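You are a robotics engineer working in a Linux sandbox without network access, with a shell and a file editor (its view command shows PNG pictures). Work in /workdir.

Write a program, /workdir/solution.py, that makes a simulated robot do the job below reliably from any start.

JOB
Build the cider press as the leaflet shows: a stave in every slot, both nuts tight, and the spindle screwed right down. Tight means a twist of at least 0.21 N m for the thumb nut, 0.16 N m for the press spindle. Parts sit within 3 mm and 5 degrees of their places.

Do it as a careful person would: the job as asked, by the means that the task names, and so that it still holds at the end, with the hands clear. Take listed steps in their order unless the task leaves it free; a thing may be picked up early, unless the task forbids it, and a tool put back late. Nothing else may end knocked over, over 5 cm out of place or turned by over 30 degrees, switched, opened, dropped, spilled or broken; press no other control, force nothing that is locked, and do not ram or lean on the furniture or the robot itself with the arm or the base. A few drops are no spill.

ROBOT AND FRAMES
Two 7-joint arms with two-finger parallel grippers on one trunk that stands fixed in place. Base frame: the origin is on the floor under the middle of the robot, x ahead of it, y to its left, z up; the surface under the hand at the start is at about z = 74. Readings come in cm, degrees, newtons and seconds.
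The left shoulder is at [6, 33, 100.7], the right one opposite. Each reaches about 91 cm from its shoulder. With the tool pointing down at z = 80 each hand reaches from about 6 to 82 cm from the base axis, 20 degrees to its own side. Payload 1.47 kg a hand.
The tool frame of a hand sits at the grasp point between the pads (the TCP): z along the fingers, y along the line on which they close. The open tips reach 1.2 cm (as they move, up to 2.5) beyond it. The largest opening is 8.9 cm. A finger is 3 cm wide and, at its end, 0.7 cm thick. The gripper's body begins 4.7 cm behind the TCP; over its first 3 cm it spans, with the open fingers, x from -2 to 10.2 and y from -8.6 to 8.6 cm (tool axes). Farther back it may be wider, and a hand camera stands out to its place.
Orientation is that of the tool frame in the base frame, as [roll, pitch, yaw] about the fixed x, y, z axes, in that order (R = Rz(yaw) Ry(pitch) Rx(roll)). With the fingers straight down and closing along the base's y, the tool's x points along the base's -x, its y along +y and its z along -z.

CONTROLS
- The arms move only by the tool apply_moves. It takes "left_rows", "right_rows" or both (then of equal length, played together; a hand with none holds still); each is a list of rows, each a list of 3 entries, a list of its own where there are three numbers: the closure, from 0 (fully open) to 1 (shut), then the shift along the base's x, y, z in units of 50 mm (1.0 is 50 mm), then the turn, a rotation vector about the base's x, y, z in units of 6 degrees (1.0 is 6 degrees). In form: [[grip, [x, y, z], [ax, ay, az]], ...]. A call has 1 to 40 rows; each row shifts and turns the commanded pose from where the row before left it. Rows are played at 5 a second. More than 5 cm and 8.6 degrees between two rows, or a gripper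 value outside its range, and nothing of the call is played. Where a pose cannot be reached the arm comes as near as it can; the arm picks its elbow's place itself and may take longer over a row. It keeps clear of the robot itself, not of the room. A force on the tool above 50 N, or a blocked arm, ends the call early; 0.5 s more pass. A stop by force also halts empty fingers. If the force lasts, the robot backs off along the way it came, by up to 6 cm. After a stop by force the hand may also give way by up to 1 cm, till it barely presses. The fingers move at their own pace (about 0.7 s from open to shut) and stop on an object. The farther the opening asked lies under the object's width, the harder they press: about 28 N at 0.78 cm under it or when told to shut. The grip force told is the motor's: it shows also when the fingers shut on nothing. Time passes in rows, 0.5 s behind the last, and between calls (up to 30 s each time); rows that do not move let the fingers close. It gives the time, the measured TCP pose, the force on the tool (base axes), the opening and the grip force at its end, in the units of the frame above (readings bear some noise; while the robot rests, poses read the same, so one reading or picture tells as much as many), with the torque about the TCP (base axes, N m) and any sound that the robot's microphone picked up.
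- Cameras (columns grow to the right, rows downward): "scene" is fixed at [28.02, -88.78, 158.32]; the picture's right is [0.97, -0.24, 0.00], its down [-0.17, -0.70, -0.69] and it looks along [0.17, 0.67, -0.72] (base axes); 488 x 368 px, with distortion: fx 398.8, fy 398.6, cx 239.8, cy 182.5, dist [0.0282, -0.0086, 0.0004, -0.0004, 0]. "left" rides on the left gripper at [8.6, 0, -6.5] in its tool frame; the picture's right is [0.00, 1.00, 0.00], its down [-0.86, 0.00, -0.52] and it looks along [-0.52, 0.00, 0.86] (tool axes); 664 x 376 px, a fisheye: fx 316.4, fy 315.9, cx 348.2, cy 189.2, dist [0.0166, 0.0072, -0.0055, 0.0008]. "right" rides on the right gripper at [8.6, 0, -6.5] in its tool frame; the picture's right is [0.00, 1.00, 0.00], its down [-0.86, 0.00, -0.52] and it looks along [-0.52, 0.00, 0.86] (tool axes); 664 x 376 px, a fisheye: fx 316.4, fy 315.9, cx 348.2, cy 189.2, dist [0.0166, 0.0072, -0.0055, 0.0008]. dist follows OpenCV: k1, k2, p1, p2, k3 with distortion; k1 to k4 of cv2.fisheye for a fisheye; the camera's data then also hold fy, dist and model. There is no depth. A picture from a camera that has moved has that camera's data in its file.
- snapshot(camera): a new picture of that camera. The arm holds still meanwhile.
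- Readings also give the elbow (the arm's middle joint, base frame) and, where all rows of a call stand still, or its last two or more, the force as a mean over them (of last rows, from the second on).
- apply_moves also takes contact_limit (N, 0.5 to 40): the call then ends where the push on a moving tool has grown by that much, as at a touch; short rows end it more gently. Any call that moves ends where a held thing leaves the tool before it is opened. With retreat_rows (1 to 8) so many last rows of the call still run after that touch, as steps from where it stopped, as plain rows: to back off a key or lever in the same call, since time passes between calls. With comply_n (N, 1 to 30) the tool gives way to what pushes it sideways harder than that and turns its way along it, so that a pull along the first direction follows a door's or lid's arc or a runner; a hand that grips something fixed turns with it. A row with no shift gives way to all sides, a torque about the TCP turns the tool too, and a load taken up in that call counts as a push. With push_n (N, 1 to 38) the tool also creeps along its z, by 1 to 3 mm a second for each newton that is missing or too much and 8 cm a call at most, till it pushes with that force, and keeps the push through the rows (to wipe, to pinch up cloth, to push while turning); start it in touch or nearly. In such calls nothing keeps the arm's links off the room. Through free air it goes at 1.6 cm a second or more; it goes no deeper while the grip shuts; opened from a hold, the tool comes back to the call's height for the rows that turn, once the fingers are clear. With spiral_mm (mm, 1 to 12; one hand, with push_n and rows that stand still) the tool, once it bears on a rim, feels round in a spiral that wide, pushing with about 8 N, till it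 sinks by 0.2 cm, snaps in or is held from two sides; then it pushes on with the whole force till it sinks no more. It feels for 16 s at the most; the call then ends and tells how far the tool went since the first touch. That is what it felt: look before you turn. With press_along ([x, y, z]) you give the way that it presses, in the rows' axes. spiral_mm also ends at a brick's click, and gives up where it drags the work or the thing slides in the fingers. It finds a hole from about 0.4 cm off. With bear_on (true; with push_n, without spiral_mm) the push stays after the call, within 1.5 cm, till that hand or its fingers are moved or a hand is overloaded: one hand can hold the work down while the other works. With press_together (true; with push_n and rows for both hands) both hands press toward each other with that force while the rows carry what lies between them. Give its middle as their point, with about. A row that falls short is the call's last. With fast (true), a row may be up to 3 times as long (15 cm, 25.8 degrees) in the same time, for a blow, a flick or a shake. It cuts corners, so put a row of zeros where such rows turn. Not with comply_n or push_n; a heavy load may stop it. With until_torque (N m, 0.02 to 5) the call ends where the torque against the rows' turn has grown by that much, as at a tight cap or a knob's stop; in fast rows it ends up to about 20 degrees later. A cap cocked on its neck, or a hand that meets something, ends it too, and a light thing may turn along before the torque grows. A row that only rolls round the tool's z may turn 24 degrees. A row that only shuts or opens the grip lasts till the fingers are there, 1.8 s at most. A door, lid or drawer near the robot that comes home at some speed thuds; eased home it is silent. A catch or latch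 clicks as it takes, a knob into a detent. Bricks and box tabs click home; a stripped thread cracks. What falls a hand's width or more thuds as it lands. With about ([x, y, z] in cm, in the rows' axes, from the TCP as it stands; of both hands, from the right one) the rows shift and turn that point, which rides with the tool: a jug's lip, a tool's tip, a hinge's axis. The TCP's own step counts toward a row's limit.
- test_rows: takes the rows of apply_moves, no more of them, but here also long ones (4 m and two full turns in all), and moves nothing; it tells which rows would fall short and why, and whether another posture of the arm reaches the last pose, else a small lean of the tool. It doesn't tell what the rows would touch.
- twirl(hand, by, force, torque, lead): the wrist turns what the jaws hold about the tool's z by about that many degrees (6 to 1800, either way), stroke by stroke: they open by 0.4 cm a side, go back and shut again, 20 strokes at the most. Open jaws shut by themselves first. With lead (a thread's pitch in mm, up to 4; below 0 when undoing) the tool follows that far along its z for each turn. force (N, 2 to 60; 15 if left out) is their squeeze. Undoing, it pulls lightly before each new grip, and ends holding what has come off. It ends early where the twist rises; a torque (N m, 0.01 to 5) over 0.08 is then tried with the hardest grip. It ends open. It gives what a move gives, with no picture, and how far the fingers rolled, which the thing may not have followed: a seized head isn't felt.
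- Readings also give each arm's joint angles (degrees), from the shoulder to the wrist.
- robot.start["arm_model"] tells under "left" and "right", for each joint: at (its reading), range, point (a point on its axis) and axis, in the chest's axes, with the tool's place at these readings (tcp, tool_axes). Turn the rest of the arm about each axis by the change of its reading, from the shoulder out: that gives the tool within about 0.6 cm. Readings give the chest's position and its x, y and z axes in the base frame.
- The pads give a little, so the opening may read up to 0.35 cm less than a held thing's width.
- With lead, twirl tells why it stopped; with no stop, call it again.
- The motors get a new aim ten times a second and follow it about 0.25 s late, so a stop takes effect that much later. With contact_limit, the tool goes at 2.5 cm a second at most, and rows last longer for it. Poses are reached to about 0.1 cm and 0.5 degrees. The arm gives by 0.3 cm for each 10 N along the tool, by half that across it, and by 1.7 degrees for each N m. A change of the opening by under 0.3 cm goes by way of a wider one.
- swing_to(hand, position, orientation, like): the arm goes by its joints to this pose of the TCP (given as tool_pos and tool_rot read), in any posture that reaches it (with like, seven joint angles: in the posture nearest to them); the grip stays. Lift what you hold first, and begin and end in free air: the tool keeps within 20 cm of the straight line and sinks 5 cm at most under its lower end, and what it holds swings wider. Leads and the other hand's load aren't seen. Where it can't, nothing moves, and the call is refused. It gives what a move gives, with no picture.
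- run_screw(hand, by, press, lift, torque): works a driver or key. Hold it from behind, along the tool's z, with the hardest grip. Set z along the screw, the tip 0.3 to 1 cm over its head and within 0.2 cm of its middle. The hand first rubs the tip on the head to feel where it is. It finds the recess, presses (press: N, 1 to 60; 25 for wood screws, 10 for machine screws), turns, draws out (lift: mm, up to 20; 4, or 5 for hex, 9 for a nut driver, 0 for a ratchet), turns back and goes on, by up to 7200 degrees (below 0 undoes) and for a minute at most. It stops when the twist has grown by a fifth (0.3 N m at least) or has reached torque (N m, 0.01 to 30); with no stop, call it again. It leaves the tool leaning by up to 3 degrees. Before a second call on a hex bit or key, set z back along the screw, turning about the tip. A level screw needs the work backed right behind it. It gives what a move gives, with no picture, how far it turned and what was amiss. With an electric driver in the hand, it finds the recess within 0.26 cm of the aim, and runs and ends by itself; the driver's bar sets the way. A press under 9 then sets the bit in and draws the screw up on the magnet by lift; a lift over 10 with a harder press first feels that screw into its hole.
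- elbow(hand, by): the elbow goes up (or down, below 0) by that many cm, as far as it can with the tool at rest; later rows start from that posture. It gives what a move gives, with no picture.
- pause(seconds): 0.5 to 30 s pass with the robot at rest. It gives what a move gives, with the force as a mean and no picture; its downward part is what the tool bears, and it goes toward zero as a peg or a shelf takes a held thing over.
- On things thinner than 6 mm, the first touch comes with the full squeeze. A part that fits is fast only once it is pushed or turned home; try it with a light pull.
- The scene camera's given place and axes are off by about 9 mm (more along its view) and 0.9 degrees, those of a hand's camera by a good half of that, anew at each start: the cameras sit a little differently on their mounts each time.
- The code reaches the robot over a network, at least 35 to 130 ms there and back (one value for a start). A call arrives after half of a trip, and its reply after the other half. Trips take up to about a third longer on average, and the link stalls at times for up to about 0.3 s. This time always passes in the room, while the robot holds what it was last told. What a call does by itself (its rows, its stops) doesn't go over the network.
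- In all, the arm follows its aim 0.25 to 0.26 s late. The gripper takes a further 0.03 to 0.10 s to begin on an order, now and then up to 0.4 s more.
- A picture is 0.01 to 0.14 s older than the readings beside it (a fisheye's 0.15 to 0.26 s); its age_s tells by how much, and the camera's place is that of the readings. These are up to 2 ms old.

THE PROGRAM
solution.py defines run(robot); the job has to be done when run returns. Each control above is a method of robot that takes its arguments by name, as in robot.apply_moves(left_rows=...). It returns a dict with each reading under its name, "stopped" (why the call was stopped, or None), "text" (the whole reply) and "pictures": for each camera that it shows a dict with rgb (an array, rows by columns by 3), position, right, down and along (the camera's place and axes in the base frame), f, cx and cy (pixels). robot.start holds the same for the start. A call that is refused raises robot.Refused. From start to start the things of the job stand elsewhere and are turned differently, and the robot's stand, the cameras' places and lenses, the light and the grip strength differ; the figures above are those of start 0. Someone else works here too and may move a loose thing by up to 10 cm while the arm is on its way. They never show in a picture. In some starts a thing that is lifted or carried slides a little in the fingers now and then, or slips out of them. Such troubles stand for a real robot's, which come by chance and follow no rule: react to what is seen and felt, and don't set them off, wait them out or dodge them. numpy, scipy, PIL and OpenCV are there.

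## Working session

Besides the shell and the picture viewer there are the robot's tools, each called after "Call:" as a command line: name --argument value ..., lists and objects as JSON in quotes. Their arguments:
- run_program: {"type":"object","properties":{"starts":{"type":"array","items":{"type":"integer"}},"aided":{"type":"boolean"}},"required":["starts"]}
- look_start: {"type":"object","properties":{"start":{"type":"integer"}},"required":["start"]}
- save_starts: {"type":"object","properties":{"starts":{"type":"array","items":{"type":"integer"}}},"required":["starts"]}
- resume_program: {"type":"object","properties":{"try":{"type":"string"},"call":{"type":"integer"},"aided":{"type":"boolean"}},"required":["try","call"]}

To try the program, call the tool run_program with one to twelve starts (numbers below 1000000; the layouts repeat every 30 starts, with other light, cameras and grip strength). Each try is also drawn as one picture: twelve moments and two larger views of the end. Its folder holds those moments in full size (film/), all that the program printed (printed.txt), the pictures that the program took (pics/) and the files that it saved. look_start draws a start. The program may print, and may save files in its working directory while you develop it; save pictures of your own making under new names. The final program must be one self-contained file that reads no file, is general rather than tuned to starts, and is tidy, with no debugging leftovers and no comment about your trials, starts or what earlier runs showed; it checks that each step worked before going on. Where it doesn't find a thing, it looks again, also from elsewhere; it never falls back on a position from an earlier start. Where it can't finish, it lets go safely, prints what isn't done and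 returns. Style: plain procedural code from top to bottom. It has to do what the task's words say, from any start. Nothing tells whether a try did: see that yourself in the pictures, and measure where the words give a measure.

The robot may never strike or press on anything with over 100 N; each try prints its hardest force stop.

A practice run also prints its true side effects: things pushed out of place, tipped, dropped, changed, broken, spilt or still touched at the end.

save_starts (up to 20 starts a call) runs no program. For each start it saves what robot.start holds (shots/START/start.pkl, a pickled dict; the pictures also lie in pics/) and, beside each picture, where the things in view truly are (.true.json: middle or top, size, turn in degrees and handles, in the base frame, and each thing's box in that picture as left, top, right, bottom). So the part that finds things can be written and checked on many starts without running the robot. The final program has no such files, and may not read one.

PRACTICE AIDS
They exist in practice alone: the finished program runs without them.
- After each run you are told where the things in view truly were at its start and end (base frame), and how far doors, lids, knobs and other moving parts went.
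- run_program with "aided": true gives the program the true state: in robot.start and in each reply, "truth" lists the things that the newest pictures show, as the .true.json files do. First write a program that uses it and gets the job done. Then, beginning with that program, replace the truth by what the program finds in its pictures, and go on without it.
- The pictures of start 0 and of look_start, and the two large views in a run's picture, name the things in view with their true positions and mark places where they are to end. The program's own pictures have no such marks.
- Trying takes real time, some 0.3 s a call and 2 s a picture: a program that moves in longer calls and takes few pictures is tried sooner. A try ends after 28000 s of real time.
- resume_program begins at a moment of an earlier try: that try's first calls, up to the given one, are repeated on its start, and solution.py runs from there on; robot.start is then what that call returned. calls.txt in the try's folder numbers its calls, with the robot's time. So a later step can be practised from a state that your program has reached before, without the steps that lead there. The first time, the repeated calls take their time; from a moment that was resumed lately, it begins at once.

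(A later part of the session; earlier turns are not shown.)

View /tmp/a.png

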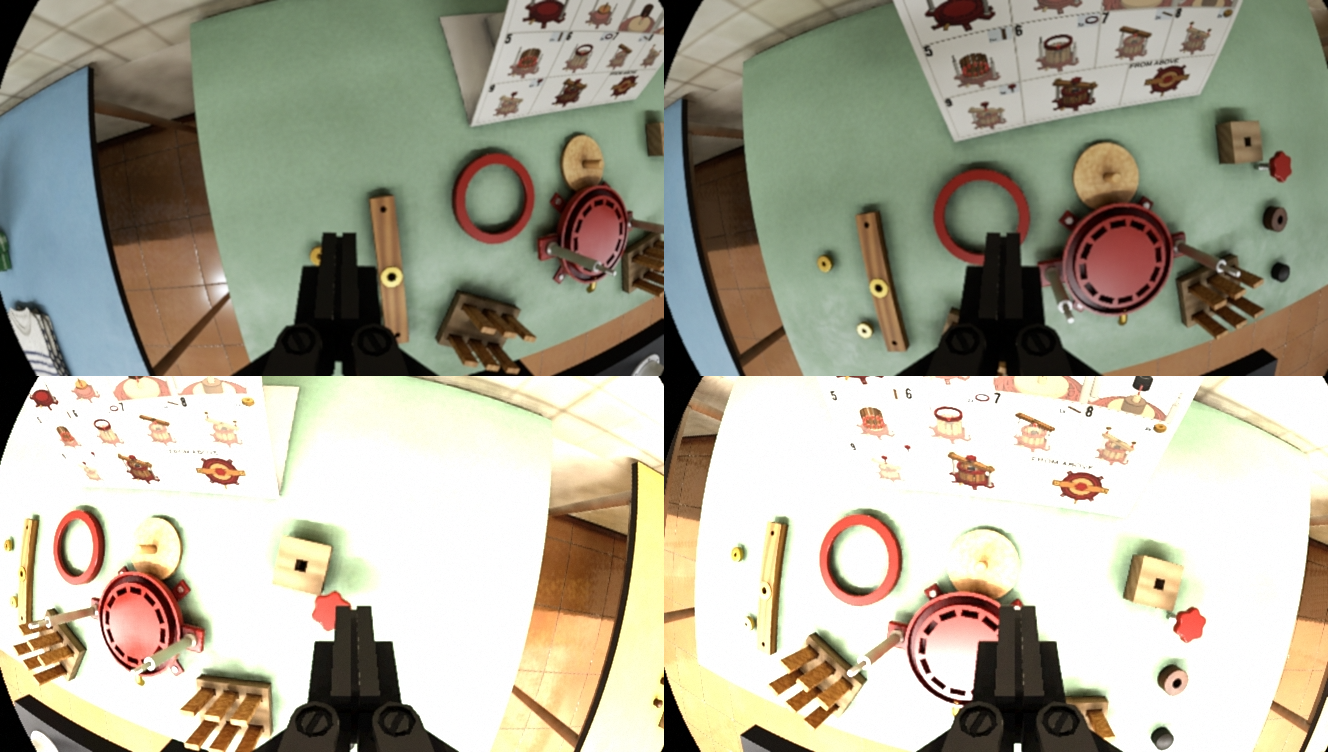

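```bash
cd /workdir && wc -l src/* && cat src/10_head.py src/20_shapes.py src/25_motion.py
```

```text
   39 src/05_dev.txt
  106 src/10_head.py
  192 src/20_shapes.py
  221 src/25_motion.py
  221 src/30_vision.py
   86 src/35_hunt.py
  146 src/40_survey.py
  235 src/50_plan.py
  327 src/60_handle.py
   98 src/90_run.py
 1671 total
"""Builds the cider press of the leaflet with two arms and their hand cameras.

Lengths are in cm and angles in degrees. A pose is a 4 x 4 matrix in the base frame. A part's own frame
has its origin in the middle of its underside, with z along its upright axis.
"""
import contextlib
import functools
import itertools

import cv2
import numpy as np
from scipy import ndimage
from scipy.spatial.transform import Rotation

HANDS = {'left': 1, 'right': -1}
UP = np.array([0., 0., 1.])
TABLE = 74.
FULL_OPEN = 8.9
TRAVEL_MARGIN = 1.3

state = {}


class Trouble(Exception):
    """The work cannot go on; the text says what was seen or felt."""


class Mishap(Trouble):
    """A step did not work, but may be tried again."""


# ---------------------------------------------------------------- poses

def shift(x=0., y=0., z=0.):
    pose = np.eye(4)
    pose[:3, 3] = x, y, z
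    return pose


def turn(x=0., y=0., z=0.):
    """The pose of a rotation vector."""
    pose = np.eye(4)
    pose[:3, :3] = Rotation.from_rotvec([x, y, z], degrees=True).as_matrix()
    return pose


def nudge(six):
    return shift(*six[:3]) @ turn(*six[3:6])


def inv(pose):
    return np.linalg.inv(pose)


def apply(pose, points):
    return np.asarray(points) @ pose[:3, :3].T + pose[:3, 3]


def rotvec(pose):
    return Rotation.from_matrix(pose[:3, :3]).as_rotvec(degrees=True)


def six_of(pose):
    return np.r_[pose[:3, 3], rotvec(pose)]


def angle_of(pose):
    return np.linalg.norm(rotvec(pose))


def unit(vectors):
    return vectors / np.maximum(np.linalg.norm(vectors, axis=-1, keepdims=True), 1e-9)


def heading(vector):
    return np.degrees(np.arctan2(vector[1], vector[0]))


def pointing_down(yaw, pitch=0.):
    """A tool orientation. At yaw 0 the camera is on the robot's side; a negative pitch raises it."""
    return turn(z=yaw) @ turn(y=-pitch) @ np.diag([-1., 1., -1., 1.])


def lean_and_yaw(tool):
    """Splits a tool orientation into a lean from the vertical (a rotation vector) and a yaw."""
    axis = np.cross(-UP, tool[:3, 2])
    lean = unit(axis) * np.degrees(np.arctan2(np.linalg.norm(axis), -tool[2, 2]))
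    return lean, heading((turn(*-lean) @ tool)[:, 1]) - 90


def shoulder(hand):
    return np.array([6., 33. * HANDS[hand], 100.7])


def wrist_roll(hand, tool):
    """The tool's yaw from the arm's direction, 0 to 360: about the last joint's angle plus 180."""
    return HANDS[hand] * (lean_and_yaw(tool)[1] - heading(tool[:3, 3] - shoulder(hand))) % 360


def spare_reach(hand, tool):
    """How far the pose lies inside the arm's reach; negative if it is too far out or too close."""
    wrist = tool[:3, 3] - 24.7 * tool[:3, 2] - shoulder(hand)
    along = wrist @ tool[:3, 2]
    span = np.hypot(np.sqrt(max(wrist @ wrist - along ** 2, 0.)) - 7.6, along)
    return min(64.2 - span, span - 23.)


# ---------------------------------------------------------------- shapes

def disc(radius, low, high, bore=0., lobes=0., at=(0., 0.), bevel=(0., 0.)):
    """An upright cylinder, bevelled below and above. A solid of no height is only an outline, such as a hole's."""
    return dict(radius=radius, bore=bore, lobes=lobes, low=low, high=high, pose=shift(*at), bevel=bevel)


def block(half_x, half_y, low, high, at=(0., 0.), yaw=0.):
    return dict(half=np.array([half_x, half_y]), low=low, high=high, pose=turn(z=yaw) @ shift(*at), bevel=(0., 0.))


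def rim(solid, radius, spacing):
    """Points round a solid's plan, and the outward normals there."""
    if 'half' in solid:
        points, normals = [], []
        for normal in np.array([[1., 0], [0, 1], [-1, 0], [0, -1]]):
            side = normal[::-1] * solid['half']
            count = max(2, int(2 * np.abs(side).sum() / spacing))
            points += [normal * solid['half'] + side * t for t in np.arange(1 - count, count, 2) / (count + .5)]
            normals += [normal] * count
    else:
        angle = np.linspace(0, 2 * np.pi, max(12, int(2 * np.pi * radius / spacing)), endpoint=False)
        out = np.c_[np.cos(angle), np.sin(angle)]
        points = out * (radius + solid['lobes'] * np.cos(6 * angle))[:, None]
        normals = unit(points + out[:, ::-1] * [-1, 1] * (6 * solid['lobes'] * np.sin(6 * angle))[:, None])
    return np.pad(points, ((0, 0), (0, 1))), np.pad(normals, ((0, 0), (0, 1)))


def edges_of(solid, spacing):
    """Rows of point, direction and the normals of the two faces that meet there."""
    rows = []
    flat = solid['low'] == solid['high']
    face = -UP if flat and solid['low'] == 0 else UP
    under, over = solid['bevel']
    for point, normal in zip(*rim(solid, solid.get('radius'), spacing)):
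        along = np.cross(UP, normal)
        rows.append([point + UP * solid['high'] - over * (UP + normal), along, face, face if flat else normal])
        if not flat:
            rows.append([point + UP * solid['low'] + under * (UP - normal), along, -UP, normal])
    if solid.get('bore'):
        for point, normal in zip(*rim(solid, solid['bore'], spacing)):
            for z, end in (solid['high'], UP), (solid['low'], -UP):
                rows.append([point + UP * z, np.cross(UP, normal), end, end])
    if 'half' in solid:
        for z in np.arange(solid['low'] + spacing, solid['high'] - spacing / 2, 2 * spacing):
            for x, y in (1, 1), (1, -1), (-1, 1), (-1, -1):
                rows.append([[*(solid['half'] * [x, y]), z], UP, [x, 0, 0], [0, y, 0]])
    rows = np.array(rows) @ solid['pose'][:3, :3].T
    rows[:, 0] += solid['pose'][:3, 3]
    return rows


def inside(solid, points):
    local = apply(inv(solid['pose']), points)
    level = (local[..., 2] > solid['low']) & (local[..., 2] < solid['high'])
    if 'half' in solid:
        return level & (np.abs(local[..., :2]) < solid['half']).all(-1)
    radius = np.hypot(local[..., 0], local[..., 1])
    return level & (radius < solid['radius'] - solid['lobes']) & (radius >= solid['bore'])


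def cloud(solid, spacing):
    """Points all through a solid, its edges included."""
    half = solid['half'] if 'half' in solid else [solid['radius'] + solid['lobes']] * 2
    spans = (-half[0], half[0]), (-half[1], half[1]), (solid['low'], solid['high'])
    fewest = (2, 2, 2) if 'half' in solid else (7, 7, 2)
    axes = [np.linspace(a, b, int(np.clip((b - a) / spacing + 2, least, 20))) for (a, b), least in zip(spans, fewest)]
    points = np.stack(np.meshgrid(*axes), -1).reshape(-1, 3)
    if 'radius' in solid:
        radius = np.maximum(np.hypot(points[:, 0], points[:, 1]), 1e-9)
        points[:, :2] *= (np.minimum(radius, half[0]) / radius)[:, None]
    return apply(solid['pose'], points)


def shape(solids, period, tint, spacing=.4, bulk=()):
    """period: the turn after which the thing looks the same (0 if it is round); bulk: solids with no clear edges."""
    edges = np.concatenate([edges_of(solid, spacing) for solid in solids])
    solids = [solid for solid in (*solids, *bulk) if solid['high'] > solid['low']]
    faces = []
    for solid in solids:
        ring = .6 * rim(solid, (solid.get('radius', 0) + solid.get('bore', 0)) / 1.2, 4 * spacing)[0]
        faces.append(apply(solid['pose'], ring + UP * solid['high']))
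    widest = max(solids, key=lambda solid: solid.get('radius') or solid['half'].max())
    return dict(solids=solids, edges=edges, faces=np.concatenate(faces), period=period, tint=tint, spacing=spacing,
                clouds=[cloud(solid, 1.3) for solid in solids], widest=widest,
                middle=UP * (widest['low'] + widest['high']) / 2)


def upper_part(model, low):
    """The model with only those edges and outlines that lie above low."""
    return dict(model, edges=model['edges'][model['edges'][:, 0, 2] > low],
                solids=[solid for solid in model['solids'] if solid['high'] > low])


def middle_of(thing):
    return apply(thing['pose'], thing['model']['middle'])


def points_of(thing):
    return np.concatenate(thing['model']['clouds'])


def upside_down(model):
    return shift(*model['middle']) @ turn(x=180) @ shift(*-model['middle'])


def occupied(points, things):
    """Which of the points lie inside one of the things."""
    taken = np.zeros(points.shape[:-1], bool)
    for thing in things:
        local = apply(inv(thing['pose']), points)
        for solid in thing['model']['solids']:
            taken |= inside(solid, local)
    return taken


def rack_shape(full):
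    """A rack with a stave standing at each of the given places."""
    solids = [block(6.3, 4.8, 0, 2.42)]
    for at in RACK_PLACES:
        solids.append(block(1.18, .48, 2.42, 10.6, at) if at in full else block(1.3, .6, 2.42, 2.42, at))
    return shape(solids, 180 if len(full) in (0, 6) else 360, 'wood', .7)


def leaflet_shape():
    """It is found by the foot of its sloping sheet; as an obstacle it is a flight of steps."""
    foot = shape([dict(block(5., 21., -.1, 0), pose=turn(y=-61) @ shift(5.))], 120, 'white', 1.)
    steps = [block(13 - .6 * k, 21.3, 0, 2.2 * (k + 1), (13 + .6 * k, 0)) for k in range(12)]
    return dict(foot, edges=foot['edges'][foot['edges'][:, 0, 2] < 8], clouds=[cloud(step, 30.) for step in steps])


def fingertip(width):
    """How far the tips reach beyond the TCP at this opening."""
    return np.sqrt(5.5 ** 2 - (width / 2 - .9) ** 2) - 3


def finger_solids(width):
    tip = fingertip(width)
    return [block(1.5, thick / 2, low, high, (0, side * (width + thick) / 2))
            for side in (-1, 1) for thick, low, high in ((.7, tip - 1, tip), (1.3, -2, tip - 1))]


def knuckle_solids(width):
    return [block(.8, .5, -6, -1.9 - .65 * step, (0, side * min(width / 2 + 1.8 + .95 * step, 8.1)))
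            for side in (-1, 1) for step in range(4)]


HAND_BODY = [block(2.3, 5.2, -8.5, -4.7), block(3.7, 5.2, -15, -8.5), block(1.3, 1.7, -15, -8.5, (-4.3, 0)),
             block(4.4, 2., -10, -6., (6.8, 0)), disc(5.5, -28, -15)]
CAMERA_MOUNT = shift(8.6, 0, -6.5) @ turn(z=90) @ turn(x=-31.13)
DECK = 4.8
POST = 10.4
STUD_TOP = 18.6
SPINDLE_START = 14.25
RACK_PLACES = [(x, y) for y in (-2.9, 2.9) for x in (-4., 0., 4.)]
SLOTS = [block(.52, 1.22, DECK, DECK, (6, 0), 30 * k) for k in range(12)]
POSTS = [disc(radius, low, high, at=(0, side * POST))
         for side in (-1, 1) for radius, low, high in ((.8, 3, 15), (.39, 15, STUD_TOP))]
CASTING = [disc(8.5, 0, DECK - .05), block(1.9, 12., 0, 2.5), block(2., .8, 0, 3.5, (-10.5, 0))]
CASTING += [block(10.5, 1., 0, 1.5, yaw=yaw) for yaw in (-37, 37)]
# Limits of log(red / green), log(green / blue) and log(green), each less the table's.
TINTS = {
    'table': ((-.1, -.15, -1), (.07, .15, .8)),
    'red': ((.4, -.3, -3), (3, .4, .3)),
    'wood': ((.17, -.02, -1.8), (.9, .9, .5)),
    'brown': ((.2, -.1, -2.5), (.9, .6, -.25)),
    'black': ((-.15, -.4, -4), (.35, .15, -.5)),
    'brass': ((.1, .25, -1.6), (.9, 3, .6)),
    'white': ((.05, -.25, -.5), (.35, .05, .7)),
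}
SHAPES = {
    'deck': shape(SLOTS, 30, 'red', .5, CASTING[:1]),
    'base': shape(SLOTS + POSTS, 360, 'red', .5, CASTING),
    'leaflet': leaflet_shape(),
    'plate': shape([disc(5.21, 0, 1.43, bevel=(.18, 0)), disc(.78, 1.43, 6.1, bevel=(0, .07))], 0, 'wood'),
    'spacer': shape([disc(2.41, 0, 3.02, bore=.86, bevel=(.08, .04))], 0, 'brown', .3),
    'thrust block': shape([disc(1.86, 0, 2.6), disc(.87, 0, 0)], 0, 'black', .3, [disc(.5, 2.6, 3.2)]),
    'stave': shape([block(1.18, .48, 0, 9.6)], 180, 'wood', .22),
    'hoop': shape([disc(7.2, 0, 2.05, bore=5.6)], 0, 'red', .7),
    'beam': shape([block(12.2, 1.8, 0, 2.22), disc(1.6, 2.22, 2.6, bore=.74), disc(.74, 0, 0)]
                  + [disc(.455, z, z, at=(x, 0)) for x in (-POST, POST) for z in (0, 2.22)], 180, 'wood', .6),
    'nut': shape([disc(.39, 0, 0), disc(.82, 0, .5), disc(1.45, .5, 1.6, bore=.39, bevel=(.05, .04))], 0, 'brass', .25),
    'spindle': shape([disc(.55, .2, 5.), disc(1.27, 5., 6.37), disc(2.45, 6.37, 7.7, lobes=.24, bevel=(.06, .05))],
                     60, 'red', .3),
    'rack': rack_shape(RACK_PLACES),
    'arm base': shape([disc(9., 0, 38)], 0, 'white', 3.),
    'holder': shape([block(3.48, 3.48, 0, 4.62), block(.78, .78, 4.62, 4.62)], 90, 'wood', .6),
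}

# What is seen of a part from above once it is in the press.
IN_PRESS = dict(SHAPES, stave=upper_part(SHAPES['stave'], 8.6), spindle=upper_part(SHAPES['spindle'], 6.4))

# ---------------------------------------------------------------- room to move

def height_map(margin, without=()):
    """The height of whatever stands on the table, grown by margin, in cells of a millimetre."""
    heights = np.full((1500, 2000), TABLE, np.float32)
    clouds = [apply(thing['pose'], points) for thing in state['things']
              if not any(thing is other for other in without) for points in thing['model']['clouds']]
    for points in sorted(clouds, key=lambda points: points[:, 2].max()):
        outline = cv2.convexHull(np.round(points[:, 1::-1] * 10 + [1000, 100]).astype(np.int32))
        top = float(points[:, 2].max() + margin)
        cv2.fillConvexPoly(heights, outline, top)
        cv2.polylines(heights, [outline], True, top, max(1, int(20 * margin)))
    return heights


def map_cells(points):
    return tuple(np.clip(points[..., :2] * 10 + [100.5, 1000.5], 0, [1499, 1999]).astype(int).T)


def lift_needed(heights, pose, points):
    """How far points that ride with the pose must rise to be above the map; below 0 if they are."""
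    points = apply(pose, points)
    return (heights[map_cells(points)] - points[:, 2]).max()


@functools.lru_cache(64)
def hand_points(*widths):
    """Points of the fingers and of the rest of the hand at these openings, in the tool frame."""
    fingers = [cloud(solid, .4) for width in widths for solid in finger_solids(width)]
    knuckles = [cloud(solid, 1.) for width in widths for solid in knuckle_solids(width)]
    return np.concatenate(fingers), np.concatenate(knuckles + [cloud(solid, 1.4) for solid in HAND_BODY])


def forearm_points(hand, tool):
    """Points under the wrist and the forearm at their lowest, in the tool frame."""
    home = apply(inv(tool), shoulder(hand))
    wrist = np.r_[7.6 * home[:2] / np.hypot(*home[:2]), -24.7]
    elbow = (home + wrist) / 2 + tool[2, :3] * (np.sqrt(max(65 ** 2 - ((home - wrist) ** 2).sum(), 0)) / 2 - 5)
    line = wrist + np.linspace(0, .7, 12)[:, None] * (elbow - wrist)
    under = [turn(z=yaw)[:3, 0] * out - UP * drop for yaw in range(0, 360, 60) for out, drop in ((2.5, 6), (5.5, 3))]
    return (line[:, None] + np.array(under) @ tool[:3, :3]).reshape(-1, 3)


def sweep(hand, start, end, roll):
    """Poses from start to end, turning the way that the wrist's range allows; roll is the wrist's at the start."""
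    side = HANDS[hand]
    (lean, yaw), end_lean = lean_and_yaw(start), lean_and_yaw(end)[0]
    yaw += side * 360 * round((roll - side * (yaw - heading(start[:3, 3] - shoulder(hand)))) / 360)
    end_yaw = heading(end[:3, 3] - shoulder(hand)) + side * wrist_roll(hand, end)
    turning = np.hypot(end_yaw - yaw, np.linalg.norm(end_lean - lean))
    count = int(max(np.linalg.norm((end - start)[:3, 3]) / 1.3, turning / 4)) + 2
    return [shift(*(start + (end - start) * t)[:3, 3]) @ turn(*(lean + (end_lean - lean) * t))
            @ pointing_down(yaw + (end_yaw - yaw) * t) for t in np.linspace(0, 1, count)]


def sweeps(hand, start, end, roll):
    """The direct sweep, then some that bend aside over the table, and last one that leads by the middle."""
    direct = sweep(hand, start, end, roll)
    yield direct
    bends = []
    for distance, yaw in itertools.product((8, 16, 26), range(0, 360, 30)):
        place = start[:3, 3] + distance * turn(z=yaw)[:3, 0]
        pose = direct[int(len(direct) * distance / (distance + np.linalg.norm(end[:3, 3] - place) + 1e-6))]
        swing = heading(place - shoulder(hand)) - heading(pose[:3, 3] - shoulder(hand))
        if on_table(place, 3.):
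            bends.append(shift(*place[:2], pose[2, 3]) @ turn(z=swing) @ shift(*-pose[:3, 3]) @ pose)
    for bend in bends + [shift(48, 22 * HANDS[hand], 100) @ pointing_down(180)]:
        yield sweep(hand, start, bend, roll) + sweep(hand, bend, end, wrist_roll(hand, bend))[1:]


def on_table(place, margin):
    """Whether a place lies within the part of the table on which the things stood."""
    low, high = state['table']
    return (place[:2] > low + margin).all() and (place[:2] < high - margin).all()


def arch(hand, poses, heights, points):
    """The poses raised to the lowest arch that clears the map, or None if that is out of reach."""
    levels = [pose[2, 3] + max(lift_needed(heights, pose, np.r_[points, forearm_points(hand, pose)]), 0)
              for pose in poses]
    levels = ndimage.maximum_filter1d(levels, 5)
    levels = np.minimum(np.maximum.accumulate(levels), np.maximum.accumulate(levels[::-1])[::-1])
    raised = [shift(z=level - pose[2, 3]) @ pose for level, pose in zip(levels, poses)]
    return raised if min(spare_reach(hand, pose) for pose in raised) > -.5 else None


def route(hand, target):
    """Poses that lead to the target, or to the lowest clear pose above it.

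    A load is carried low, round things rather than over them where that is not much farther.
    """
    held, start = state['held'].get(hand), tool_pose(hand)
    points = np.concatenate([*hand_points(opening(hand)), *([apply(held['grip'], points_of(held))] if held else [])])
    heights = np.maximum(height_map(TRAVEL_MARGIN, without=[held]), TABLE + 2)
    floor = min(start[2, 3], target[2, 3])
    least, best = np.inf, None
    for poses in sweeps(hand, start, target, state['now'][hand + '_joint angles'][6] + 180):
        if held:
            poses = arch(hand, [shift(z=floor - pose[2, 3]) @ pose for pose in poses], heights, points)
        else:
            poses = arch(hand, poses, heights + 2, points) or arch(hand, poses, heights, points)
        if poses:
            places = np.array(poses)[:, :3, 3]
            cost = np.linalg.norm(np.diff(places[:, :2], axis=0), axis=1) @ (places[1:, 2] - floor + 2) + len(poses)
            if cost < least:
                least, best = cost, poses
            if not held:
                break
    if not best:
        raise Mishap('there is no clear way for the %s hand' % hand)
    end = shift(z=max(lift_needed(heights, target, np.r_[points, forearm_points(hand, target)]), 0)) @ target
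    return best[:-1:2] + [best[-1], end]


# ---------------------------------------------------------------- moving

def call(name, **arguments):
    """Calls the robot, keeps its readings and follows what the hands hold."""
    try:
        reply = getattr(state['robot'], name)(**arguments)
    except state['robot'].Refused as refusal:
        raise Mishap('the robot refused: %s' % refusal)
    state['now'].update(reply)
    for hand, part in list(state['held'].items()):
        part['pose'] = tool_pose(hand) @ part['grip']
        if opening(hand) < .5:
            del state['held'][hand]
            raise Mishap('the %s has slipped out of the fingers' % part['kind'])
    return reply


def tool_pose(hand):
    pose = shift(*state['now'][hand + '_tool_pos'])
    pose[:3, :3] = Rotation.from_euler('xyz', state['now'][hand + '_tool_rot'], degrees=True).as_matrix()
    return pose


def opening(hand):
    return state['now'][hand + '_gripper_width']


def still_rows(hand, count):
    return {hand + '_rows': [[state['closure'][hand], [0, 0, 0], [0, 0, 0]]] * count}


def set_fingers(hand, width):
    state['closure'][hand] = float(np.clip(1 - width / FULL_OPEN, 0, 1))
    call('apply_moves', **still_rows(hand, 3))


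def move(hand, poses, step=1., rest=0, **options):
    """Takes the tool through the poses, step cm a row at most; gives the reason if it was stopped.

    Rows count from the commanded pose, which the tool meets only roughly. So that pose is kept track of, and
    pulled part of the way to each reading.
    """
    rows, last = [], state['aim'].pop(hand, tool_pose(hand))
    for pose in poses:
        way, angle = (pose - last)[:3, 3], rotvec(pose @ inv(last))
        count = int(max(np.linalg.norm(way) / step, np.linalg.norm(angle) / 8.2)) + 1
        rows += [[state['closure'][hand], list(way / count / 5), list(angle / count / 6)]] * count
        last = pose
    rows += still_rows(hand, rest)[hand + '_rows']
    for first in range(0, len(rows), 40):
        stopped = call('apply_moves', **{hand + '_rows': rows[first:first + 40]}, **options)['stopped']
        if stopped:
            dev_note('stopped', stopped[:300] if 'as was asked' not in stopped else '')  # DEV
            return stopped
    error = inv(last) @ tool_pose(hand)
    if np.linalg.norm(error[:3, 3]) < .4 and 'push_n' not in options:
        state['aim'][hand] = last @ nudge(.3 * six_of(error))
    return None


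def rise(hand, height, **options):
    return move(hand, [shift(z=height) @ state['aim'].get(hand, tool_pose(hand))], **options)


def feel(name, hand, **arguments):
    """A call in which the robot chooses the tool's way itself."""
    state['aim'].pop(hand, None)
    return call(name, **arguments, **(dict(hand=hand) if name == 'twirl' else still_rows(hand, 5)))


def travel(hand, target):
    poses, loaded = route(hand, target), hand in state['held']
    stopped = poses[0][2, 3] > tool_pose(hand)[2, 3] + .3 and move(hand, poses[:1], step=1. if loaded else 2.)
    stopped = stopped or move(hand, poses[1:-1], step=2.7) or move(hand, poses[-1:], step=2., rest=3)
    if stopped:
        raise Mishap('the %s hand was stopped on its way: %s' % (hand, stopped))
    error = inv(poses[-1]) @ tool_pose(hand)
    dev_note('joints', hand, state['now'][hand + '_joint angles'])  # DEV
    if np.linalg.norm(error[:3, 3]) > 1.5 or angle_of(error) > 5:
        dev_note('short', dev_six(poses[-1]), dev_six(error), state['now'][hand + '_joint angles'], [l for l in state['now']['text'].splitlines() if 'reach' in l])  # DEV
        raise Mishap('the %s hand fell short of its aim' % hand)


def park(hand):
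    """Takes the hand aside, and the arm back into the plain posture, out of which it drifts as it works."""
    dev_note('park', hand, state['now'][hand + '_joint angles'])  # DEV
    pose = shift(55, 56 * HANDS[hand], 112) @ pointing_down(205 * HANDS[hand])
    try:
        travel(hand, pose)
    except Mishap:
        if np.linalg.norm((tool_pose(hand) - pose)[:3, 3]) > 12:
            raise
    state['aim'].pop(hand, None)
    state['out'].discard(hand)
    call('swing_to', hand=hand, position=pose[:3, 3].tolist(), like=[-25, 14, 0, 74, 0, 92, 0],
         orientation=Rotation.from_matrix(pose[:3, :3]).as_euler('xyz', degrees=True).tolist())
    dev_note('   parked', state['now'][hand + '_joint angles'])  # DEV


def use(hand):
    """Clears the table of the other hand. An upper arm that has twisted would lose reach, so it is set right."""
    for other in state['out'] - {hand}:
        park(other)
    if abs(state['now'][hand + '_joint angles'][2]) > 35:
        park(hand)
    state['out'].add(hand)
```

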